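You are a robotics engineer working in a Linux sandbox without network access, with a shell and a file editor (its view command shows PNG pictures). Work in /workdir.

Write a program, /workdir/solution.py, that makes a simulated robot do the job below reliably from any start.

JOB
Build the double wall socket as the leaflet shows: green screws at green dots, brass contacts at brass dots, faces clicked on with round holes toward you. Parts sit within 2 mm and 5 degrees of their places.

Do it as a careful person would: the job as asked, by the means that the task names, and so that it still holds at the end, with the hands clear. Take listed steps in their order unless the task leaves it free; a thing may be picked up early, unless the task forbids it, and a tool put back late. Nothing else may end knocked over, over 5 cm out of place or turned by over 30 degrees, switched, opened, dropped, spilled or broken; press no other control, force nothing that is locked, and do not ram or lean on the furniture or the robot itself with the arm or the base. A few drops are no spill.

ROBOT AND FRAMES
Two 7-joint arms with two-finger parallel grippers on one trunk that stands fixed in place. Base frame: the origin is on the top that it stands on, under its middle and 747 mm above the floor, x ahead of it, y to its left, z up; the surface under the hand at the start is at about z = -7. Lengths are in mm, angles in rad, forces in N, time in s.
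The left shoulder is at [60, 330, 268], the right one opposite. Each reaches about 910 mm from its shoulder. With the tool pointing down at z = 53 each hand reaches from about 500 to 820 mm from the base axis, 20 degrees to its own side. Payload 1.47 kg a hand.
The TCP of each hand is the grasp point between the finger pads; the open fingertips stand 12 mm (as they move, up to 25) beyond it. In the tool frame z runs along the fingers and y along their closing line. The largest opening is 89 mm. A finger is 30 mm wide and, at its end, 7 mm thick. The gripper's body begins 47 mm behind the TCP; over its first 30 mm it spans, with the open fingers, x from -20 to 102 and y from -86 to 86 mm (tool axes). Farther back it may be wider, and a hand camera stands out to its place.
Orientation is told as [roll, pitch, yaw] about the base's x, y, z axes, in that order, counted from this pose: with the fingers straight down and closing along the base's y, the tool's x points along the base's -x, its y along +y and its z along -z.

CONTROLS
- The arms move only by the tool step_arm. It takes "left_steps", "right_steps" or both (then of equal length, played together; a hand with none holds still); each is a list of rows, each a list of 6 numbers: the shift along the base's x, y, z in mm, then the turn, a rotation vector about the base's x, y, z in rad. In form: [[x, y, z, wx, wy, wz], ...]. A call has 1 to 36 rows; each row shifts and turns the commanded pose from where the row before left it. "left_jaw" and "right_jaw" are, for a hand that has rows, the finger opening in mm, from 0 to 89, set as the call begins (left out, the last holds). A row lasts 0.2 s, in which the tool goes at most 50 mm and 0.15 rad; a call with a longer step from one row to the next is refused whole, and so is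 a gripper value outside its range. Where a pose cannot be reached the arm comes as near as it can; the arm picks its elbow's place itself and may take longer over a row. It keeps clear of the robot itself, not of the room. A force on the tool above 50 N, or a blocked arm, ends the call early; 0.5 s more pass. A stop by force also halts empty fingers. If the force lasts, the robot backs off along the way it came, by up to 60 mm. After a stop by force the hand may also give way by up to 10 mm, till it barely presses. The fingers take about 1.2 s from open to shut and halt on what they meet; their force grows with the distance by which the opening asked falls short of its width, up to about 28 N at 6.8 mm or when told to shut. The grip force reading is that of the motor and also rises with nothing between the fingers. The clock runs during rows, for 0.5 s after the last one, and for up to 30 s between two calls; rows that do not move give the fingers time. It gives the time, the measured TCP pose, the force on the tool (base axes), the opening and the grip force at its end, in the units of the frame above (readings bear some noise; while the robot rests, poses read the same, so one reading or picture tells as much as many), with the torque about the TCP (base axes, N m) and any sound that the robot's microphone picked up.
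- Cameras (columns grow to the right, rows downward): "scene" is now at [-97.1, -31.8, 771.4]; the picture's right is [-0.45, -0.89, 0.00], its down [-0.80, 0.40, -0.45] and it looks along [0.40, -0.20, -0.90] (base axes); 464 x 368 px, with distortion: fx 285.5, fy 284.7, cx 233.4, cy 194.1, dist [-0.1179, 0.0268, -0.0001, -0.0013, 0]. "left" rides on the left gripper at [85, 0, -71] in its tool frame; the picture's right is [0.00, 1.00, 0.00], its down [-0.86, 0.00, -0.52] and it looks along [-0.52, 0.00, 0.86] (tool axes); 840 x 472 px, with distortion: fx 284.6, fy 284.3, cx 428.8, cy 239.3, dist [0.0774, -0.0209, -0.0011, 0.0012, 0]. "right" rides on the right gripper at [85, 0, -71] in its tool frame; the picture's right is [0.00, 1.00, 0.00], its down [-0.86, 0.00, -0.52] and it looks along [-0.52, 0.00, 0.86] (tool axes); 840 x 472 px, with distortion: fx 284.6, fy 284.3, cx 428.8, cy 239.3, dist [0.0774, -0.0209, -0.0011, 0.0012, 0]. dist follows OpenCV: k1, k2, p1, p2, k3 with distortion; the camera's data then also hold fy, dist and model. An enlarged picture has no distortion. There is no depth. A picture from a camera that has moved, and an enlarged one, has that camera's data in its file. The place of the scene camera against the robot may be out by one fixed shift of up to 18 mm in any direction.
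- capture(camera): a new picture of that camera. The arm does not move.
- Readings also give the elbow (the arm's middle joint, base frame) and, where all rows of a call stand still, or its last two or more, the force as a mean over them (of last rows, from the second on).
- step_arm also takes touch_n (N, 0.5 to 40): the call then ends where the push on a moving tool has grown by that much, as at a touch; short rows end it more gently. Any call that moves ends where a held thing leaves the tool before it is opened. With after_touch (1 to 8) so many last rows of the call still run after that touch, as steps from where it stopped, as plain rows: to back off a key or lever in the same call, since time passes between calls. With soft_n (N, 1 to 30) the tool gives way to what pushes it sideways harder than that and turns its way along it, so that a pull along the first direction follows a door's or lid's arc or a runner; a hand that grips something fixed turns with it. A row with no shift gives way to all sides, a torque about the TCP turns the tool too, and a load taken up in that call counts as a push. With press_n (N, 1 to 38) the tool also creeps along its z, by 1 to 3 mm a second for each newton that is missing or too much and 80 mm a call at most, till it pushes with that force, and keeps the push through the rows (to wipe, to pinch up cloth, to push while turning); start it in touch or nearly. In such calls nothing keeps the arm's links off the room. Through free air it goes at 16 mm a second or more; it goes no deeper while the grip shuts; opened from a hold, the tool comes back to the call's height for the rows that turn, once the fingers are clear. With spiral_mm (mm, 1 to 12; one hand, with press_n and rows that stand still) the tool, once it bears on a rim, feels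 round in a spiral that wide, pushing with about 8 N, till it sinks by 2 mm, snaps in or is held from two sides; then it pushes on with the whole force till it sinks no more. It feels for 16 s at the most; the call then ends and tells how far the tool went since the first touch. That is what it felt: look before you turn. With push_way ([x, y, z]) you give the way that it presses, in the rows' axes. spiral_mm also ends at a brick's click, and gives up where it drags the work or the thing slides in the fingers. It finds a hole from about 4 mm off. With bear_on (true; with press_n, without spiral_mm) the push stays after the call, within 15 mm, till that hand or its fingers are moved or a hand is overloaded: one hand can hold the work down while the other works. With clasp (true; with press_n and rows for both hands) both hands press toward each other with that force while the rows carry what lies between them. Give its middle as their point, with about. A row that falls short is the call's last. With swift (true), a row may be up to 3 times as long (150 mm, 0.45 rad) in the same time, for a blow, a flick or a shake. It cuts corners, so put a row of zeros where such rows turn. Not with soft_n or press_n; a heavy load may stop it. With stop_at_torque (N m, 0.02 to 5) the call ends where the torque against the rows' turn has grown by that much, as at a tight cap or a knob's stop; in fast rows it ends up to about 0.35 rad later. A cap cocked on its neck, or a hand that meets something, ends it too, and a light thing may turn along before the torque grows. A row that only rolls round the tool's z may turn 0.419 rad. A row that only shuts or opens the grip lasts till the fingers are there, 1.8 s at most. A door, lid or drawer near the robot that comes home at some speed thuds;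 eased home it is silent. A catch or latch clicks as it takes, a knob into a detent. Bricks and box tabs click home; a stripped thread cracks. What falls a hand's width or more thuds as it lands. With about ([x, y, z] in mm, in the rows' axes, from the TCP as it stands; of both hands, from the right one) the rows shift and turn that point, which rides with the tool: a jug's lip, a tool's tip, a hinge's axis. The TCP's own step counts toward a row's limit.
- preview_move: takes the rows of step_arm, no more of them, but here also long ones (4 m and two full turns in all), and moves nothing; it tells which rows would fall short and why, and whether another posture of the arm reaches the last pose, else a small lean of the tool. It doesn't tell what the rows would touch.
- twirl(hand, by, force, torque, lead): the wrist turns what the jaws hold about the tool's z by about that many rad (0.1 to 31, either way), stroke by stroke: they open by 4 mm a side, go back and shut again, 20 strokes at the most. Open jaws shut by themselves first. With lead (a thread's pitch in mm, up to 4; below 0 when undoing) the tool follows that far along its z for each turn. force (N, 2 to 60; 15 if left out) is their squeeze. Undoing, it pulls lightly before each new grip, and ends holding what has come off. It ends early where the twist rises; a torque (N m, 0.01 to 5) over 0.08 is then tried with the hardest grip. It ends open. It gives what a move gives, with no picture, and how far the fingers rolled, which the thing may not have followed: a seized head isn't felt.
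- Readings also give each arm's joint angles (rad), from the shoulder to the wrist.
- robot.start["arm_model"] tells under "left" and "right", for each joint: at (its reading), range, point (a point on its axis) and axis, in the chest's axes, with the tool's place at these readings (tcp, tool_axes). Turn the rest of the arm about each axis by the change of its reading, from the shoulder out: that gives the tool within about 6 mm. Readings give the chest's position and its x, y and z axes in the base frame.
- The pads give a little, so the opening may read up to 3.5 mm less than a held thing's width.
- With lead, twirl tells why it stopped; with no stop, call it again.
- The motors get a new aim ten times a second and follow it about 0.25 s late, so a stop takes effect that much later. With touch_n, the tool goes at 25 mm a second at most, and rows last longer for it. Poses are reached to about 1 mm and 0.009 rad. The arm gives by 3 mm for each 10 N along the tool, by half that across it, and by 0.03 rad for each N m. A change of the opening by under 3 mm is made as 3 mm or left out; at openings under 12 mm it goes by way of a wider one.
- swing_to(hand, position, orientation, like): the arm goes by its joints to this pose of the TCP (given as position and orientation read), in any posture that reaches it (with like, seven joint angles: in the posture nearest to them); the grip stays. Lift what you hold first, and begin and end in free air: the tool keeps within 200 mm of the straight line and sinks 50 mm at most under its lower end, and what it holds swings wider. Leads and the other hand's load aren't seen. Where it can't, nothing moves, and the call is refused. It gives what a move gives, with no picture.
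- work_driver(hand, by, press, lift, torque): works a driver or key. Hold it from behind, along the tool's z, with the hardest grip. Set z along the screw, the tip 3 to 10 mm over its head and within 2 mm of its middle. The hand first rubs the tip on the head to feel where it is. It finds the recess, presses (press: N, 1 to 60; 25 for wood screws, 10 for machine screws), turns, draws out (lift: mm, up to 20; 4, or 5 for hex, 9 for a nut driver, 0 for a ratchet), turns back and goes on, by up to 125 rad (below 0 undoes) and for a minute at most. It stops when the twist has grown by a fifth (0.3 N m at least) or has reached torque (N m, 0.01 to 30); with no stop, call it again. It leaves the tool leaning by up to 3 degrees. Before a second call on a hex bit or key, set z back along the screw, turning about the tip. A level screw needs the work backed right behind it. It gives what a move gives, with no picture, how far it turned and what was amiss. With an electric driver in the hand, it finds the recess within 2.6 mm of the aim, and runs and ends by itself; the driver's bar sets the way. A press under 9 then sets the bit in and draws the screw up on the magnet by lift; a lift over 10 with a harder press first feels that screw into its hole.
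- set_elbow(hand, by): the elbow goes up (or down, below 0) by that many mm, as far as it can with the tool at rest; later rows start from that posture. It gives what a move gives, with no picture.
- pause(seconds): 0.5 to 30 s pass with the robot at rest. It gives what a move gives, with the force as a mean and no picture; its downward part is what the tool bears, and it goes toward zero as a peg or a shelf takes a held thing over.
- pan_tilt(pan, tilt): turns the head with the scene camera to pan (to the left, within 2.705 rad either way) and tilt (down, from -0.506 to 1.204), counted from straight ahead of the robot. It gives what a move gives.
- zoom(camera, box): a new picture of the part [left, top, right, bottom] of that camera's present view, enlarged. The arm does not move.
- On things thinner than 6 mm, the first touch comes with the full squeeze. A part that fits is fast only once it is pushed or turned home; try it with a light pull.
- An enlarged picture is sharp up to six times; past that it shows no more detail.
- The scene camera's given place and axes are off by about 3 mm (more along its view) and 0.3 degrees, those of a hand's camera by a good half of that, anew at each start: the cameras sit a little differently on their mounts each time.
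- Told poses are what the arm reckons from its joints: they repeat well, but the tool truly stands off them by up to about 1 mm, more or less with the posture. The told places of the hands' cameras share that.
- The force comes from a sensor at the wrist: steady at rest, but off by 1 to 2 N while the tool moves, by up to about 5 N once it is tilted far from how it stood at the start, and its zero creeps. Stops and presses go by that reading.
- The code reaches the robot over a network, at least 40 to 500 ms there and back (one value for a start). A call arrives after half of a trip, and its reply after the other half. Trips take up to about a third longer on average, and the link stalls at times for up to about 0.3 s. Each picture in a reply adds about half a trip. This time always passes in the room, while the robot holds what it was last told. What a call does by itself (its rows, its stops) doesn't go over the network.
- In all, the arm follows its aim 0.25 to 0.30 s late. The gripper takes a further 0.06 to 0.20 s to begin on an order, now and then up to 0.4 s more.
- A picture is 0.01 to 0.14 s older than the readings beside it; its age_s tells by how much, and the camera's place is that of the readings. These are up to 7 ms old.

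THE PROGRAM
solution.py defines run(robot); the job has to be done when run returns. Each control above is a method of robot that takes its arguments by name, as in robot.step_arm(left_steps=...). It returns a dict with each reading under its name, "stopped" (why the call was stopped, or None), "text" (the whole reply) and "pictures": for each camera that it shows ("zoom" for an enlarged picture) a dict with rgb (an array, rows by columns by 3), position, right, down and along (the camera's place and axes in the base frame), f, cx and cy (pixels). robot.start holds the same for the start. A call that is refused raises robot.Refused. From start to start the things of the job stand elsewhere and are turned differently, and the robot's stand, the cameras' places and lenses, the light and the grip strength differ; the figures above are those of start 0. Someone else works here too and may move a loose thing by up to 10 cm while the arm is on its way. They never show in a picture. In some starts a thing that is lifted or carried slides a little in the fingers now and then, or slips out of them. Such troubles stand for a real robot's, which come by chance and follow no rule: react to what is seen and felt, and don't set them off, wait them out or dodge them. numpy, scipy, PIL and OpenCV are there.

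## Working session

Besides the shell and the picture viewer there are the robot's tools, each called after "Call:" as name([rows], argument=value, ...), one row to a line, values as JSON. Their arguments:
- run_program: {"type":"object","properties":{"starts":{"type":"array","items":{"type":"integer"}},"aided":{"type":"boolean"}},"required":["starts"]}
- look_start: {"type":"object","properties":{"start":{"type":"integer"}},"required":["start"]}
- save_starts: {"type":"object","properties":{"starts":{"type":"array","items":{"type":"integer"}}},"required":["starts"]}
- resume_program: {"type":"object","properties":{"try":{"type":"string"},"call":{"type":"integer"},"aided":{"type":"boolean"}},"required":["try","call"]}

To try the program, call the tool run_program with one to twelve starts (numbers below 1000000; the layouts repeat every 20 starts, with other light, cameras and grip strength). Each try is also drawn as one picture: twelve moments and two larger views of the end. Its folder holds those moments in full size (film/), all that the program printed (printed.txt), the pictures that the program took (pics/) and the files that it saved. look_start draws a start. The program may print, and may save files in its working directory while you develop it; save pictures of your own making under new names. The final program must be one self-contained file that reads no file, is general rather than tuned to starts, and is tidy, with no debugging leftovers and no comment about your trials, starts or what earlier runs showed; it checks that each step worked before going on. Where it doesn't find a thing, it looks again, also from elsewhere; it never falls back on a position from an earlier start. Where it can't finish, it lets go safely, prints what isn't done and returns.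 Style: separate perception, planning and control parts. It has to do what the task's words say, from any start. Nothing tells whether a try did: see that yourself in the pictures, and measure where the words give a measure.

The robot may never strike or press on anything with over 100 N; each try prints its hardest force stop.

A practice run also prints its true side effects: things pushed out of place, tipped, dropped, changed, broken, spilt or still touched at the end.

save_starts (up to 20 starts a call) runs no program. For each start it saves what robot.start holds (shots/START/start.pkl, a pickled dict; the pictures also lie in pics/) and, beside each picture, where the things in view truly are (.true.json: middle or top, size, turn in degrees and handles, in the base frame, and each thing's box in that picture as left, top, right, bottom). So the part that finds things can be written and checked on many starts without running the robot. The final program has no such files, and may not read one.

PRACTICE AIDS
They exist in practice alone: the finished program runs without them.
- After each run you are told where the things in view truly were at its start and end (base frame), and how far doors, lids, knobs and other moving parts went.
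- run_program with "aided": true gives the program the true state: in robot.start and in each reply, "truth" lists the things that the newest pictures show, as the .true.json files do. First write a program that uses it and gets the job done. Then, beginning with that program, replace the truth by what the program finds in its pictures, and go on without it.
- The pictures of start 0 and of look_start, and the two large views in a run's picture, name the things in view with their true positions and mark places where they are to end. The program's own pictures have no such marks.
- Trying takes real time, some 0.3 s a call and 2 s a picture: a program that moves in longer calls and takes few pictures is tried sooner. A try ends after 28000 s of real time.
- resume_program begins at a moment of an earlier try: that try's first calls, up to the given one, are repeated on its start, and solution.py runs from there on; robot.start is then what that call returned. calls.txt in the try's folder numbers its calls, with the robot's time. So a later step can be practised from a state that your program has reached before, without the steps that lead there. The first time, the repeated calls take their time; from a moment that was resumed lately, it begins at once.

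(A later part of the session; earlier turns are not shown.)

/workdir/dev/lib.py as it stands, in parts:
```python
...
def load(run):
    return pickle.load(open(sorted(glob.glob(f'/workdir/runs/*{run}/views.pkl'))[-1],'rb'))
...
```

```bash
cd /workdir/dev; cat src/30_find*
```

```text
def ramp(values, low, high):
    return np.clip((values - low) / (high - low), 0, 1)


def distance_from(mask):
    return cv2.distanceTransform((mask == 0).astype(np.uint8), cv2.DIST_L2, 5)


def tones(view):
    """For each colour class, how much each pixel belongs to it. Brightness is taken against the blue table's."""
    red, green, blue = cv2.split(view.smooth)
    warmth = (red - blue) / (red + blue + 10)
    table = ramp(warmth, -0.26, -0.44) * ramp(blue - green, 0, 8)
    level = (red + green + blue) / 3 / (np.median(blue[table > 0.9]) if (table > 0.9).mean() > 0.01 else 130)
    lit, plain = ramp(level, 0.1, 0.25), (1 - table) * ramp(warmth, 0.33, 0.23)
    ink = cv2.morphologyEx(level, cv2.MORPH_BLACKHAT, np.ones((9, 9))) * plain
    return {"table": table,
            "plain": plain,
            "dark": plain * ramp(level, 1.1, 0.6),
            "light": plain * ramp(level, 0.55, 0.9),
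            "grey": plain * ramp(warmth, 0.14, 0.06) * ramp(level, 1.65, 1.35),
            "print": plain * ramp(cv2.blur(ink, (41, 41)), 0.03, 0.06),
            "warm": lit * ramp(warmth, 0.13, 0.25),
            "golden": ramp(warmth, 0.0, 0.6),
            "silver": ramp(warmth, 0.6, 0.0),
            "brass": np.maximum(ramp(warmth, 0.0, 0.2), ramp(level, 1.15, 1.4)),
            "green": ramp((green - red) / (green + red + 10), 0.06, 0.2) * ramp(green - 0.75 * blue, 0, 8)}


def level_grid(low, high, cell):
    """Points (row, column, 3) at zero height, with x along the columns and y along the rows."""
    return np.dstack(np.meshgrid(np.arange(low[0], high[0], cell), np.arange(low[1], high[1], cell), [0.0]))


CELL = 2.0
UPRIGHT = 0


@lru_cache(maxsize=None)
def resting_poses(shape):
    """The ways a shape can lie on a level top at zero height, with its middle over the origin; upright comes first."""
    planes = np.unique(ConvexHull(shape.corners).equations.round(3), axis=0)
    downs = [-UP]
    for plane in planes:
        height = -(plane[:3] @ shape.middle + plane[3])
        others = planes[planes[:, :3] @ plane[:3] < 0.95]
        margins = -(others @ [*(shape.middle + height * plane[:3]), 1])
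        steady = (margins > 0.09 * height * np.linalg.norm(np.cross(others[:, :3], plane[:3]), axis=1)).all()
        if steady and (np.array(downs) @ plane[:3]).max() < 0.95:
            downs.append(plane[:3])
    poses = [pose(turn=Rotation.align_vectors([-UP], [down])[0].as_rotvec()) @ pose(-shape.middle) for down in downs]
    return [raised(place, -apply(place, shape.corners)[:, 2].min()) for place in poses]


def nearest_rest(shape, place):
    return int(np.argmax([place[2, :3] @ rest[2, :3] for rest in resting_poses(shape)]))


def turned(shape, place, turn):
    """The pose turned about the shape's middle by a rotation vector in base axes."""
    middle = apply(place, shape.middle)
    return pose(middle, turn) @ shifted(place, -middle)


def set_down(shape, place, floor, eye):
    """The pose laid on its nearest resting side and slid along the line of sight until it lies on a floor."""
    up = place[:3, :3] @ resting_poses(shape)[nearest_rest(shape, place)][2, :3]
    place = turned(shape, place, unit(np.cross(up, UP)) * np.arccos(min(up[2], 1)))
    sight = apply(place, shape.middle) - eye
    return shifted(place, sight * (floor - apply(place, shape.corners)[:, 2].min()) / sight[2])


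@lru_cache(maxsize=None)
def stencil(shape):
    """Two heights, and the masks of a shape's plan at these heights and of a band round it."""
    reach = CELL * np.ceil((shape.radius + 8) / CELL)
    grid = level_grid((-reach, -reach), (reach + 1, reach + 1), CELL)
    bottom = shape.corners[:, 2].min()
    heights = np.linspace(0.4, np.ptp(shape.corners[:, 2]) - 0.4, 20)
    solid = np.array([shape.distance(grid.reshape(-1, 3) + UP * (bottom + height)) < 0.5 for height in heights])
    solid = solid.reshape(20, *grid.shape[:2])
    outside = distance_from(solid.any(0)) * CELL
    masks = [solid[:3].any(0), solid[-4:].any(0), (outside > 2.5) & (outside < 7.5)]
    return (heights[1], heights[-2]), [(mask / mask.sum()).astype(np.float32) for mask in masks]


def spot(view, kind, floor):
    """Rough poses at which the colours in a picture fit a thing that stands upright at this height, the best first."""
    shape, eye = kind.shape, origin(view.camera)
    heights, masks = stencil(shape)
    rows, columns = view.rgb.shape[:2]
    ground = view.on_level([(0, 0), (columns, 0), (0, rows), (columns, rows)], floor)[:, :2]
    reach = 1.15 * (eye[2] - floor) + shape.radius
    grid = level_grid(np.maximum(ground.min(0), eye[:2] - reach), np.minimum(ground.max(0), eye[:2] + reach), CELL)
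    low, high = [view.tone(kind.tone, grid + UP * (floor + height)) for height in heights]
    layers = [0.5 * low, 0.5 * high, -np.minimum(low, high)]
    yaws = np.arange(0, 180, 7.5)
    turns = [cv2.getRotationMatrix2D((len(masks[0]) // 2,) * 2, -yaw, 1) for yaw in yaws]
    scores = np.array([sum(cv2.filter2D(layer, -1, cv2.warpAffine(mask, turn, mask.shape))
                           for layer, mask in zip(layers, masks)) for turn in turns])
    best = scores.max(0) * view.contains(view.project(grid + UP * floor))
    found = []
    while best.max() > 0.55 and len(found) < 12:
        cell = np.unravel_index(best.argmax(), best.shape)
        yaw = np.radians(yaws[scores[:, cell[0], cell[1]].argmax()])
        found.append(flat_pose(grid[cell] + UP * floor, yaw) @ resting_poses(shape)[UPRIGHT])
        best[level_gap(grid, grid[cell]) < 0.7 * shape.radius] = 0
    return found


class Trawl:
    """A search for a thing that may lie on any side and on top of others, by its lines and colour in a picture.

    Lines that known bodies account for count less. Each attitude is laid on a few tiles and slid across them.
    """
    WAYS = 12  # directions of lines that are told apart
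    TILE = 55.0

    def __init__(self, view, kind, centre, bodies):
        self.view, self.shape, self.centre = view, kind.shape, centre
        self.scale = view.focal / np.linalg.norm(centre - origin(view.camera))
        self.stride = max(1, round(1.8 * self.scale))
        self.half = int(0.55 * self.TILE * self.scale / self.stride) + 1
        tone = (view.tones[kind.tone] + view.tones[kind.proof]) / 2
        maps = np.array([*self.line_maps(bodies), tone - 0.7 * cv2.blur(tone, (int(50 * self.scale),) * 2)])
        size = 2 * self.half + 1
        maps = np.pad(maps[:, ::self.stride, ::self.stride], ((0, 0), (size, size), (size, size)))
        self.windows = np.lib.stride_tricks.sliding_window_view(maps, (size, size), (1, 2))

    def way_of(self, dx, dy):
        return np.arctan2(dy, dx) * self.WAYS / PI

    def line_maps(self, bodies):
        """For each direction, how near each pixel is to a line that runs that way."""
        view = self.view
        strongest = np.argmax(np.hypot(*view.slopes), axis=-1)[..., None]
        gain = 40 / (view.grain + 0.012 * view.smooth.mean(-1))
        dx, dy = [np.take_along_axis(slope, strongest, -1)[..., 0] * gain for slope in view.slopes]
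        lines, ways = cv2.Canny(dx.astype(np.int16), dy.astype(np.int16), 40, 80, L2gradient=True) > 0, self.way_of(-dy, dx)
        strokes = np.empty((0, 2, 2))
        for shape, place in bodies:
            points, tangents = shape.edges
            ends = view.project(apply(place, np.stack([points - 1.5 * tangents, points + 1.5 * tangents], axis=1)))
            strokes = np.vstack([strokes, ends[view.sees(apply(place, points), bodies)]])
        maps = []
        for way in range(self.WAYS):
            mask = lines & (np.abs(np.sin((ways - way) * PI / self.WAYS)) < 0.2)
            like = np.abs(np.sin((self.way_of(*(strokes[:, 1] - strokes[:, 0]).T) - way) * PI / self.WAYS)) < 0.4
            new = cv2.polylines(mask.astype(np.uint8), strokes[like].round().astype(np.int32), False, 0, round(2 * self.scale) + 1)
            maps.append(sum(weight * np.exp(-0.5 * np.minimum(distance_from(found) / (1.6 * self.scale), 8) ** 2)
                            for weight, found in ((0.4, mask), (0.6, new))))
        return np.float32(maps - 0.4 * np.mean(maps, axis=0))

    def slide(self, place, points, tangents):
        """The best score of the shape, which shows these line points, within the tile round a pose, and the pose."""
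        view = self.view
        pixels = view.project(apply(place, points))
        along = view.project(apply(place, points + tangents)) - pixels
        ways = self.way_of(*along.T).round().astype(int) % self.WAYS
        apart = np.unique((pixels // (4 * self.scale)) @ [1e2, 1e6] + ways, return_index=True)[1]
        apart = apart[np.linalg.norm(along[apart], axis=1) > 0.5 * self.scale]
        pixels = np.vstack([pixels[apart], view.project(apply(place, self.shape.surface[0][:20]))])
        cells = np.clip((pixels / self.stride).round().astype(int) + self.half + 1, 0, np.array(self.windows.shape[2:0:-1]) - 1)
        weights = np.float32([1 / (len(apart) + 15)] * len(apart) + [0.011] * 20)
        scores = np.tensordot(weights, self.windows[[*ways[apart], *[self.WAYS] * 20], cells[:, 1], cells[:, 0]], 1)
        shift = (np.array(np.unravel_index(scores.argmax(), scores.shape)[::-1]) - self.half) * self.stride
        middle = apply(place, self.shape.middle)
        return scores.max(), shifted(place, view.on_level(view.project(middle) + shift, middle[2]) - middle)

    def catch(self, rolls):
        """Rough poses of the shape as it lies rolled by one of these angles, each after its score."""
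        view, shape, found = self.view, self.shape, []
        points, tangents = [np.random.default_rng(0).permutation(table)[:240] for table in shape.edges]
        tiles = view.project(self.centre) + block((-1, 0, 1), (-1, 0, 1), [0])[:, :2] * self.TILE * self.scale
        bare = cv2.blur(view.tones["table"], (int(1.2 * self.TILE * self.scale),) * 2)
        tiles = tiles[look_up(bare, tiles[None])[0] < 0.985]
        for roll, yaw in itertools.product(rolls, np.arange(0, 2 * PI, 4.5 / shape.radius)):
            lying = flat_pose((0, 0, 0), yaw) @ pose(turn=(roll, 0, 0)) @ pose(-shape.middle)
            lying = raised(lying, -apply(lying, shape.corners)[:, 2].min())
            for tile in tiles:
                places = [shifted(lying, view.on_level(tile, self.centre[2] + height)) for height in (3, 22)]
                seen = ~shape.hides(apply(inverse(places[0]), origin(view.camera)), points)
                found += [self.slide(place, points[seen], tangents[seen]) for place in places]
        return sorted(found, key=lambda item: -item[0])[:1000]


def clusters(view, shape, found):
    """Sorts scored poses by where they show in a picture. Gives for each place its best score and a few unlike poses."""
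    probes = np.vstack([shape.middle, shape.surface[0][:40]])
    groups = []
    for score, place in found:
        plan = view.on_level(view.project(apply(place, probes)), 0.0)
        group = next((group for group in groups if level_gap(group[2][0][0], plan[0]) < 12), None)
        if group is None:
            groups.append((score, [place], [plan]))
        elif len(group[1]) < 8 and level_gap(plan, group[2]).max(1).min() > 4:
            group[1].append(place)
            group[2].append(plan)
    return [group[:2] for group in groups]


def tone_share(view, tone, shape, place, bodies):
    """How much what is seen of a shape is of a colour class."""
    points, normals = shape.surface
    points = apply(place, points[:600])
    facing = (normals[:600] @ place[:3, :3].T * unit(origin(view.camera) - points)).sum(1)
    weights = np.maximum(facing, 0) * view.sees(points, [*bodies, (shape, place)])
    return float(view.tone(tone, points[None])[0] @ weights / max(weights.sum(), 1e-6))


def mark_evidence(view, kind, place):
    """From -1 to 1: whether the part's mark is seen where this pose puts it rather than where half a turn would."""
    if kind.mark is None or tilt_of(place) > 0.6:
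        return 0.5
    tone, points = kind.mark
    points = (np.array(points)[:, None] + block(0.7, 0.7, [0])).reshape(-1, 3)
    here, there = [view.tone(tone, apply(place @ flat_pose((0, 0, 0), yaw), points)[None]).mean() for yaw in (0, PI)]
    return float(here - there)


def fit_lying(view, kind, guess, floor, bodies):
    """Fits a thing that most likely rests on this floor. A contact is too small for a picture to tell its distance."""
    if floor is None:
        return fit_pose(view, kind.shape, guess, bodies)
    x, y, *_, yaw = guess.spread
    resting = Guess(set_down(kind.shape, guess.pose, floor, origin(view.camera)),
                    (x, y, 0.1 if kind in CONTACTS else 0.6, 0.002, 0.002, yaw))
    return fit_either(view, kind.shape, resting, guess, bodies)


def likeness(view, kind, fit, bodies, known):
    """How much of a picture a fit explains; zero unless outline, colour and mark are those of this kind.

    Less is asked of a thing that is known to lie there.
    """
    tone, least_share, least_mark = (kind.tone, 0.25, -0.2) if known else (kind.proof, 0.5, 0.2)
    if fit.support < 0.5 * kind.clarity or fit.count < 60 or mark_evidence(view, kind, fit.pose) < least_mark:
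        return 0.0
    share = tone_share(view, tone, kind.shape, fit.pose, bodies)
    return (share > least_share) * (0.5 + share) * (fit.support - 0.3 * kind.clarity) * fit.count ** 0.5


def recognise(view, kind, guesses, floor, bodies, known):
    """The fit of a thing of this kind that explains most of what is seen about these guesses, or None."""
    fits = [fit_lying(view, kind, guess, floor, bodies) for guess in guesses]
    merits = [likeness(view, kind, fit, bodies, known) for fit in fits]
    return fits[np.argmax(merits)] if max(merits) > 0 else None


def find_leaflets(view, table):
    """The poses of the leaflets in a picture: printed white sheets that rise from the table along a straight edge."""
    grid = level_grid((250, -1200), (950, 900), 6.0) + UP * table
    foot = grid[view.tone("table", grid - [5, 0, 0]) * view.tone("light", grid + [5, 0, 0]) > 0.5]
    foot = foot[::1 + len(foot) // 500]
    across = np.linspace(-200, 200, 11)
    probes = [("table", [(-10, y, 0) for y in across]), ("light", [(4, y, 7) for y in across]),
              ("table", [(4, y, 7) for y in (-240, -225, 225, 240)]),
              ("print", [(0.56 * z, y, z) for y in across[1::2] for z in (50, 125, 200)])]
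    places = np.array([flat_pose(point, yaw) for point in foot for yaw in np.linspace(-0.6, 0.6, 31)]).reshape(-1, 4, 4)
    if not len(places):
        return []
    scores = np.ones(len(places))
    for tone, points in probes:
        points = np.array(points) @ places[:, :3, :3].transpose(0, 2, 1) + places[:, None, :3, 3]
        scores *= np.where(view.contains(view.project(points)), view.tone(tone, points), 0.75).mean(1)
    found = []
    while scores.max() > 0.45:
        found.append(places[scores.argmax()])
        scores[np.linalg.norm(places[:, :3, 3] - origin(found[-1]), axis=1) < 350] = 0
    return found


@dataclass(eq=False)
class Thing:
    kind: Kind
    pose: np.ndarray
    step: Step = None  # in which it has been built in

    @property
    def body(self):
        return self.kind.shape, self.pose

    @property
    def middle(self):
        return apply(self.pose, self.kind.shape.middle)

    @property
    def corners(self):
        return apply(self.pose, self.kind.shape.corners)

    def plan_gaps(self, points):
        """How far each point is from the thing's outline as seen from above; negative within it."""
        sides = ConvexHull(self.corners[:, :2]).equations
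        return (np.atleast_2d(points)[:, :2] @ sides[:, :2].T + sides[:, 2]).max(1)

    def plan_gap(self, points):
        return self.plan_gaps(points).min()


class Bench:
    """What is known of the table and the things on it."""
    CORNERS = (-150, -900), (800, 900)
    LEVELS = (0, 10, 20)  # heights over the table at which empty space is mapped

    def __init__(self):
        self.table = -6.0  # a first guess, until the jig has been measured
        self.leaflets, self.things = [], []
        self.last_seen = {}  # for a kind, where one of its parts was lost, until that has been taken again
        self.misses = []  # the (hand, tool pose) of the grasps that have failed since the last good one
        self.snapped = False  # whether something has been heard to snap in the present step
        self.grid = level_grid(*self.CORNERS, CELL)
        self.empty = np.zeros((len(self.LEVELS), *self.grid.shape[:2]), bool)

    def all_of(self, kind):
        return [thing for thing in self.things if thing.kind is kind]

    def loose(self, kind):
        return [thing for thing in self.all_of(kind) if not thing.step]

    def built_in(self):
        return [thing for thing in self.things if thing.step]

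    def missing(self):
        return [kind for kind, count in KIT.items() if len(self.all_of(kind)) < count]

    def to_do(self):
        return [step for step in STEPS if all(thing.step is not step for thing in self.things)]

    @property
    def jig(self):
        return self.all_of(JIG)[0]

    def tray_under(self, thing):
        return next((tray for tray in self.all_of(TRAY) if thing.kind in CONTACTS and tray.plan_gap(thing.middle) < 0), None)

    def floor_under(self, thing):
        """The height that a thing most likely rests at. The jig has none: it is what tells the table's height."""
        tray = self.tray_under(thing)
        return tray.pose[2, 3] if tray else None if thing.kind is JIG else self.table

    def round(self, thing, reach=60.0):
        """The (shape, pose) of the other things round a thing."""
        return [other.body for other in self.things
                if other is not thing and level_gap(other.middle, thing.middle) < reach + other.kind.shape.radius]

    def put(self, thing, place):
        """Gives a thing a new pose; what lies in the jig or the tray goes along."""
        change = place @ inverse(thing.pose)
        for other in [other for other in self.things if self.tray_under(other) is thing or other.step and thing.kind is JIG]:
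            other.pose = change @ other.pose
        thing.pose = place
        if thing.kind is JIG:
            self.table = apply(place, (0, 0, JIG.shape.corners[:, 2].min()))[2]

    def ground(self, thing, eye):
        """Slides a thing along the line of sight until it rests on what is known to be under it, if that is near."""
        step = unit(eye - thing.middle) * 0.5
        points = np.vstack([thing.corners, apply(thing.pose, thing.kind.shape.surface[0][:300])])
        for count in range(-10, 60):
            moved = points + count * step
            gaps = [shape.distance(apply(inverse(place), moved)).min() for shape, place in self.round(thing)]
            if min([moved[:, 2].min() - self.table, *gaps]) > -0.5:
                thing.pose = shifted(thing.pose, count * step) if count > -10 else thing.pose
                return

    def lose(self, thing):
        self.things.remove(thing)
        self.last_seen.setdefault(thing.kind, thing.middle)

    def forget_loose(self):
        self.things = self.all_of(JIG) + self.built_in()

    def tall_bodies(self):
        """The leaflets, and the wall that runs behind them square to the jig."""
        bodies = [(LEAFLET, place) for place in self.leaflets]
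        for jig in self.all_of(JIG) if bodies else ():
            behind = max(apply(inverse(jig.pose) @ place, LEAFLET.corners)[:, 0].max() for place in self.leaflets)
            bodies.append((WALL, jig.pose @ pose((behind, 0, 0))))
        return bodies

    def note_surroundings(self, view):
        """Maps the space through which this picture shows the table, and keeps the leaflets that don't stand in it."""
        for empty, level in zip(self.empty, self.LEVELS):
            points = self.grid + UP * (self.table + level)
            steep = level_gap(points, origin(view.camera)) < 1.2 * (view.camera[2, 3] - self.table)
            empty |= steep & (view.tone("table", points) > 0.7)
        self.leaflets += [place for place in find_leaflets(view, self.table)
                          if all(gap(place, known)[0] > 25 for known in self.leaflets)]
        room, footprint = self.room(), level_grid((40, -150), (180, 160), 20).reshape(-1, 3)
        self.leaflets = [place for place in self.leaflets if np.mean(room(apply(place, footprint)) > 0) < 0.15]

    def room(self):
        """A function that gives for points their level distance from all that isn't bare table; negative on that."""
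        bare = self.empty.all(0)
        distances = (distance_from(~bare) - distance_from(bare)) * CELL
        return lambda points: look_up(distances, (points[None, :, :2] - self.CORNERS[0]) / CELL)[0]
```

```bash
cd /workdir/dev; cat x_log.py; cat build.py; cat ed.py; cat lq.sh; cat lib.py; ls; ls /workdir; cat plan_t.py
```

```text
# ---- development logging (not part of the final program)
import pickle,time,traceback,sys
np.set_printoptions(precision=2,suppress=True,linewidth=200)
_T={};_L=None;_S={'t':0,'n':0,'v':0,'depth':0,'truth':[]};_views=[]
def _six(T): return np.r_[origin(T),np.degrees(Rotation.from_matrix(T[:3,:3]).as_euler('xyz'))].round(2).tolist()
def _log(*a):
    print(f"{_S['n']:4d} {_S['t']:6.1f} v{_S['v']-1:<3d}"+' '*_S['depth'],*a,file=_L,flush=True)
def _fmt(x):
    if isinstance(x,np.ndarray): return str(_six(x) if x.shape==(4,4) else x.round(1) if x.size<8 else x.shape)
    if isinstance(x,Thing): return f'{x.kind.name}@{_six(x.pose)}'
    if isinstance(x,Kind): return x.name
    if isinstance(x,Step): return f'{x.kind.name}{x.seat}'
    if isinstance(x,Move): return f'{x.hand} {_fmt(x.thing)} tool{_six(x.grasp.tool@DOWN)} w{x.grasp.width} o{x.grasp.opening} c{x.cost:.2f} ->{_six(x.targets[0])}'
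    if isinstance(x,Fit): return f'fit{_six(x.pose)} s{x.support:.2f} n{x.count}'
    if isinstance(x,(View,list,tuple)): return '.'
    return str(x)
def _wrap(cls,name,after=None):
    f=getattr(cls,name)
    def g(self,*a,**k):
        _log(f'>{name}',*map(_fmt,a));_S['depth']+=1
        try: r=f(self,*a,**k)
        except Setback as e: _log(f'!{name}',e);raise
        finally: _S['depth']-=1
        if r is not None or after: _log(f'<{name}',_fmt(r),after(self,*a) if after else '')
        return r
    setattr(cls,name,g)
for _n in('install','stage','secure'): _wrap(Builder,_n)
for _n in('take','lay_down','insert','let_go','press_on','free_hand'): _wrap(Handler,_n)
_rel=lambda b,t:_six(inverse(b.jig.pose@pose(t.step.seat if t.step else (0,0,0)))@t.pose)
_wrap(Scout,'misfit',lambda s,t,st:f'{t.kind.name} rel {_six(inverse(s.bench.jig.pose@pose(st.seat))@t.pose)}')
for _n in('search_near','look_round','recover'): _wrap(Scout,_n)
_wrap(Scout,'identify',lambda s,t,*a:_fmt(t))
_wrap(Scout,'confirm',lambda s,t:_fmt(t)+f' table {s.bench.table:.1f}')
_wrap(Scout,'survey',lambda s,*a:f'table {s.bench.table:.1f} missing {[k.name for k in s.bench.missing()]} leaflets {[_six(p)[:2] for p in s.bench.leaflets]}\n'+'\n'.join('        '+_fmt(t) for t in s.bench.things))
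_wrap(Scout,'measure_work',lambda s,*a:f'jig {_six(s.bench.jig.pose)} '+' '.join(f'{t.kind.name[:4]}{_rel(s.bench,t)[:2]}' for t in sorted(s.bench.built_in(),key=lambda t:STEPS.index(t.step))))
_wrap(Scout,'measure_grip')
_st=lambda s,*a:f'tool {_six(s.tool@DOWN)} off {origin(s.tool)-origin(s.aim)} F {s.force} o {s.opening}'
for _n in('feel','settle','swing'): _wrap(Arm,_n,_st)
for _n in('travel',): _wrap(Arm,_n)
_wrap(Arm,'calibrate',lambda s:_six(s.correction))
_fit0=fit_pose
def fit_pose(view,shape,guess,*a,**k):
    r=_fit0(view,shape,guess,*a,**k)
    _log('  fit',next((q.name for q in KIT if q.shape is shape),'fingers'),_fmt(r),'d',np.round(_six(inverse(guess.pose)@r.pose),1));return r
_lr0=looks_right
def looks_right(view,kind,fit,bodies,known):
    r=_lr0(view,kind,fit,bodies,known)
    if fit.support>.3: _log('  looks',kind.name,r,known,f's{fit.support:.2f} n{fit.count}',' '.join(f'{t}:{tone_share(view,t,kind.shape,fit.pose,bodies):.2f}' for t in(kind.tone,kind.proof,'table')),f'mark {mark_evidence(view,kind,fit.pose):.2f}')
    return r
_v0=Arm.view
def _view(self,box=None):
    v=_v0(self,box);_S['v']+=1
    _views.append(dict(hand=self.hand,jpg=cv2.imencode('.jpg',v.rgb.astype(np.uint8),[1,96,cv2.IMWRITE_JPEG_SAMPLING_FACTOR,cv2.IMWRITE_JPEG_SAMPLING_FACTOR_444])[1],camera=v.camera,f=v.focal,c=v.centre,tool=self.tool,opening=self.opening,truth=_S['truth'],table=self.bench.table,leaflets=list(self.bench.leaflets),things=[(t.kind.name,t.pose,STEPS.index(t.step) if t.step else None) for t in self.bench.things]))
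    return v
Arm.view=_view
class _Spy:
    def __init__(s,r): s._r=r;s.start=r.start;s.Refused=r.Refused
    def __getattr__(s,n):
        def f(**k):
            _S['n']+=1;t0=time.time()
            try: r=getattr(s._r,n)(**k)
            except s.Refused as e: _log('REFUSED',n,e);raise
            _T[n]=_T.get(n,0)+time.time()-t0
            _S['t']=r.get('time_s',_S['t']);_S['truth']=r.get('truth',[])
            if r.get('stopped') and 'as was asked' not in r['stopped']: _log('STOP',r['stopped'])
            if r.get('heard'): _log('HEARD',r['heard'])
            if n=='preview_move' and 'short' in r['text']: _log('PREVIEW',r['text'][:300])
            if n=='step_arm' and sys._getframe(2).f_code.co_name=='press':
                h='left' if 'left_steps' in k else 'right';_log('   p',r[h+'_position'],r[h+'_ft_force'])
            return r
        return f
_run0=run
Builder.TRIES=14
def run(robot):
    global _L
    _L=open('log.txt','w');t=time.time();c=time.process_time()
    try: _run0(_Spy(robot))
    except Exception: traceback.print_exc(file=_L);print(traceback.format_exc()[-500:])
    print(f"calls {_S['n']} views {_S['v']} real {time.time()-t:.0f} cpu {time.process_time()-c:.0f}")
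    _log(_T)
    pickle.dump(_views,open('views.pkl','wb'))
"""usage: build.py [extra files...]  -> /workdir/solution.py = src/*.py + extras"""
import glob,sys
s=''.join(open(f).read() for f in sorted(glob.glob('/workdir/dev/src/*.py'))).rstrip()+'\n'
for f in sys.argv[1:]: s+='\n\n'+open(f).read()
open('/workdir/solution.py','w').write(s)
import glob
def sub(old,new,count=1):
    hits=[f for f in sorted(glob.glob('/workdir/dev/src/*.py')) if old in open(f).read()]
    assert len(hits)==1,(len(hits),old)
    s=open(hits[0]).read();assert count is None or s.count(old)==count,(s.count(old),old)
    open(hits[0],'w').write(s.replace(old,new))
def between(start,end,new):
    hits=[f for f in sorted(glob.glob('/workdir/dev/src/*.py')) if start in open(f).read()]
    assert len(hits)==1,(len(hits),start)
    s=open(hits[0]).read();assert s.count(start)==1,start;i=s.index(start);j=s.index(end,i+1) if end else len(s)
    open(hits[0],'w').write(s[:i]+new+s[j:])
#!/bin/bash
# terse log: lq.sh run pattern before after
grep -v "  fit \|looks \|>swing\|settle\|>feel\|measure_\|>let_go\|<travel True\|>confirm\|identify\|misfit\|look_round\|!stage\|>free_hand\|!travel\|!insert\|  p \[\|secure\|press_on" /workdir/runs/*$1/log.txt | awk '/PREVIEW/{n++; if(n>1) next} !/PREVIEW/{n=0} {print}' | grep -m${5:-1} -B$3 -A$4 "$2" | sed -E 's/(\.[0-9])[0-9]/\1/g; s/  +/ /g; s/the commanded pose.*//' | cut -c1-${W:-210}
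import glob,pickle,sys,time
for _f in sorted(glob.glob('/workdir/dev/src/*.py')): exec(compile(open(_f).read(),_f,'exec'))
np.set_printoptions(precision=2,suppress=True,linewidth=170)
def overlay(view,items,screens=(),zoom=1,crop=None,gain=1):
    im=np.clip(view.rgb[...,::-1]*gain,0,255).astype(np.uint8);off=np.zeros(2)
    if crop:
        uv=view.project(apply(items[0][1],items[0][0].corners));c=(uv.min(0)+uv.max(0))/2;zoom=min(np.array(crop)/(np.ptp(uv,axis=0)+20));off=np.array(crop)/2-c*zoom
    im=cv2.warpAffine(im,np.c_[np.eye(2)*zoom,off],crop or (int(im.shape[1]*zoom),int(im.shape[0]*zoom)),flags=cv2.INTER_CUBIC)
    for (sh,T),col in zip(items,itertools.cycle([(0,0,255),(0,255,0),(255,0,255),(0,255,255)])):
        P=apply(T,sh.edges[0]);P=P[view.sees(P,[*screens,*items])]
        for p in view.project(P)*zoom+off: cv2.circle(im,(int(p[0]*16),int(p[1]*16)),12,col,-1,cv2.LINE_AA,4)
    return im
def grid(ims,cols,out):
    ims=list(ims)
    while len(ims)%cols: ims.append(ims[0]*0)
    cv2.imwrite('/workdir/view/'+out,np.vstack([np.hstack(ims[i:i+cols]) for i in range(0,len(ims),cols)]))
def six(T): return np.r_[origin(T),np.degrees(Rotation.from_matrix(T[:3,:3]).as_euler('xyz'))]
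def V(d):
    return View(dict(rgb=cv2.imdecode(d['jpg'],1),f=d['f'],cx=d['c'][0],cy=d['c'][1]),d['camera'],[(finger_shape(d['opening']),d['tool'])])
def bgr(v,size=None):
    im=v.rgb[...,::-1].astype(np.uint8);return cv2.resize(im,size,interpolation=cv2.INTER_AREA) if size else im.copy()
KINDS={k.name:k for k in KIT}
def load(run):
    return pickle.load(open(sorted(glob.glob(f'/workdir/runs/*{run}/views.pkl'))[-1],'rb'))
def bench_of(o,i=-1):
    b=Bench();d=o[i];b.table=d['table'];b.things=[Thing(KINDS[n],p,STEPS[s] if type(s) is int else None) for n,p,s in d['things']]
    for e in o[:i%len(o)+1]:
        if e['f']<400 and e['tool'][2,3]>120: b.note_surroundings(V(e))
    return b
_st=pickle.load(open('/workdir/shots/0/start.pkl','rb'));CH={h:Chain(_st,h) for h in('left','right')}
def show(o,i,size=(840,475),things=None,gain=1):
    d=o[i];v=V(d);th=things if things is not None else [(KINDS[n].shape,p) for n,p,s in o[min(i+1,len(o)-1)]['things']]
    im=cv2.resize(overlay(v,th,gain=gain),size,interpolation=cv2.INTER_AREA);cv2.putText(im,str(i),(5,20),0,.7,(0,255,255),2);return im
def drops():
    out=[]
    for r in sorted(glob.glob('/workdir/runs/019_*')):
        o=pickle.load(open(r+'/views.pkl','rb'))
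        for d in pickle.load(open(r+'/drops.pkl','rb')): out.append(dict(d,o=o,run=r[-2:]))
    return out
base.py
build.py
dims.py
e.py
ed.py
fing.py
hunt.pkl
hunt.py
hunt2.pkl
hunt2.py
ins.py
kin.py
lay.py
lg.sh
lib.py
list.py
lq.sh
metro_fixed.pkl
mont.py
plan_all.py
plan_t.py
pr.pkl
pr.py
pr2.pkl
pr2.py
pr3.py
pr4.py
pr5.py
pr6.py
rect.py
src
src_029
sup.py
t.py
t1.py
t_dims.py
t_find.py
t_held.py
t_tone.py
x_collect.py
x_drop.py
x_log.py
x_probe.py
x_probe2.py
zst.py
dev
pics
runs
shots
solution.py
start0
view
from lib import *
import multiprocessing as mp
cv2.setNumThreads(1)
D=drops();R=[x for x in pickle.load(open('hunt2.pkl','rb')) if x[3] and x[1]==0]
def job(x):
    d=D[x[0]];i=d['idx'][0];b=bench_of(d['o'],i);kind=KINDS[d['kind']];t=Thing(kind,x[-1]);b.things.append(t)
    eye=origin(d['o'][i]['camera'])
    if kind in CONTACTS:
        if d['truth']['foot_top_z'][0]<b.table+3 and d['truth']['tilt'] in(0,90): t.pose=set_down(kind.shape,t.pose,b.table,eye)
        else: b.ground(t,eye)
    seat=b.jig.pose@pose(next(s for s in STEPS if s.kind is kind).seat);t0=time.time();out=f"{x[0]} {kind.name[:5]} t{np.degrees(tilt_of(t.pose)):.0f} h{t.corners[:,2].min()-b.table:.0f} dz{t.middle[2]-d['truth']['centre'][2]:.0f}:"
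    for _ in range(4):
        if any(fitting_moves(b,CH,t,seat)): return out+f' fit {time.time()-t0:.0f}s'
        m=next(staging_moves(b,CH,t,seat),None)
        if m is None: return out+' NONE'
        e=m.targets[0]@inverse(t.pose)@m.grasp.tool
        out+=f" w{m.grasp.width:.0f} p{np.degrees(np.arcsin(m.grasp.tool[2,0])):.0f}>{np.degrees(np.arcsin(e[2,0])):.0f} t{np.degrees(tilt_of(m.targets[0])):.0f};";t.pose=m.targets[0]
    return out+' LOOP'
sel=[int(a) for a in sys.argv[1:]]
O=mp.Pool().map(job,[x for x in R if not sel or x[0] in sel],1)
print(' | '.join(o for o in O if ': fit' not in o));print([o.split()[0] for o in O if ': fit' in o])
```

```bash
cd /workdir/dev; grep -h PREVIEW /workdir/runs/*/log.txt | sed -E 's/.*PREVIEW //; s/[0-9.-]+/N/g' | sort | uniq -c | sort -rn | head -12 | cut -c1-330; python3 -c "
import pickle;s=pickle.load(open('/workdir/shots/0/start.pkl','rb'));print(s['arm_model']['left']['range'],s['arm_model']['right']['range'])"; grep -n "def arm_clearance" -A16 src_029/40_plan.py; ls /workdir/runs | tail -22; grep -h -o "[A-Z][^.]*posture[^.]*\.[^.]*\." /workdir/runs/03*/printed.txt | sed -E 's/[0-9.-]+/N/g' | sort | uniq -c | sort -rn | head
```

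```text
     37 right hand would fall short: row N, N, N, N (row N: the arm would meet the other arm; short by N mm and N rad; no clear posture reaches the last pose from here; it does with the tool turned by [N, N, N] rad about the base axes)
     32 right hand would fall short: row N (row N: the arm would meet the robot's body; short by N mm and N rad; no clear posture reaches the last pose from here; it does with the tool turned by [N, N, N] rad about the base axes)
     31 left hand would fall short: row N, N, N (row N: the arm would meet the other arm; short by N mm and N rad; no clear posture reaches the last pose from here; it does with the tool turned by [N, N, N] rad about the base axes)
     30 left hand would fall short: row N, N, N, N (row N: the arm would meet the other arm; short by N mm and N rad; no clear posture reaches the last pose from here; it does with the tool turned by [N, N, N] rad about the base axes)
     19 right hand would fall short: row N, N, N (row N: the arm would meet the other arm; short by N mm and N rad; no clear posture reaches the last pose from here; it does with the tool turned by [N, N, N] rad about the base axes)
     14 left hand would fall short: row N (row N: the arm would meet the robot's body; short by N mm and N rad; no clear posture reaches the last pose from here)
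     13 right hand would fall short: row N, N (row N: the arm would meet the other arm; short by N mm and N rad; no clear posture reaches the last pose from here; it does with the tool turned by [N, N, N] rad about the base axes)
      8 right hand would fall short: row N, N, N, N, N (row N: the arm would meet the other arm; short by N mm and N rad; no clear posture reaches the last pose from here; it does with the tool turned by [N, N, N] rad about the base axes)
      8 left hand would fall short: row N (row N: the arm would meet the robot's body; short by N mm and N rad; no clear posture reaches the last pose from here; it does with the tool turned by [N, N, N] rad about the base axes)
      7 right hand would fall short: row N, N, N, N, N, N, N (row N: the arm would meet the other arm; short by N mm and N rad; no clear posture reaches the last pose from here; it does with the tool turned by [N, N, N] rad about the base axes)
      7 left hand would fall short: row N, N, N, N, N (row N: the arm would meet the other arm; short by N mm and N rad; no clear posture reaches the last pose from here; it does with the tool turned by [N, N, N] rad about the base axes)
      7 left hand would fall short: row N, N (row N: the arm would meet the other arm; short by N mm and N rad; no clear posture reaches the last pose from here; it does with the tool turned by [N, N, N] rad about the base axes)
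[[-3.05433, 3.05433], [-2.02458, 2.05949], [-3.05433, 3.05433], [-0.05236, 3.15905], [-3.05433, 3.05433], [-1.65806, 3.10669], [-3.05433, 3.05433]] [[-3.05433, 3.05433], [-2.02458, 2.05949], [-3.05433, 3.05433], [-0.05236, 3.15905], [-3.05433, 3.05433], [-1.65806, 3.10669], [-3.05433, 3.05433]]
104:def arm_clearance(bench, chain, angles):
105-    """The least room between the arm and the rest of the robot, the leaflets and, but for the fingers, table and jig."""
106-    tool, joints, _ = chain.forward(angles)
107-    centres = np.vstack([apply(tool, HAND_SPHERES[:, :3]), np.linspace(joints[5], joints[3], 5)])
108-    radii = np.r_[HAND_SPHERES[:, 3], [48] * 5]
109-    beside = [*[column_distance(centres, place, heights) - radius for place, heights, radius in chain.columns],
110-              *[shape.distance(apply(inverse(place), centres)) - 8 for shape, place in bench.tall_bodies()]]
111-    below = [centres[:, 2] - bench.table - 20,
112-             *[JIG_SPACE.distance(apply(inverse(jig.pose), centres)) for jig in bench.all_of(JIG)]]
113-    return min((beside - radii).min(), (below - radii)[:, 1:].min())
114-
115-
116-def trace(bench, chain, angles, path, load=None):
117-    """The posture at the end of a path, or None if the arm or its load (points in the tool frame) can't follow it."""
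118-    least = min(0.0, arm_clearance(bench, chain, angles) - 2)
119-    for tool in path:
120-        angles = chain.solve(angles, tool)
024_start1
025_start63
026_start0
026_start2
026_start20
026_start40
026_start42
026_start62
027_start71
028_start78
029_start80
029_start81
029_start82
029_start83
029_start88
029_start92
029_start93
029_start94
029_start96
029_start97
030_start96
031_start17
```

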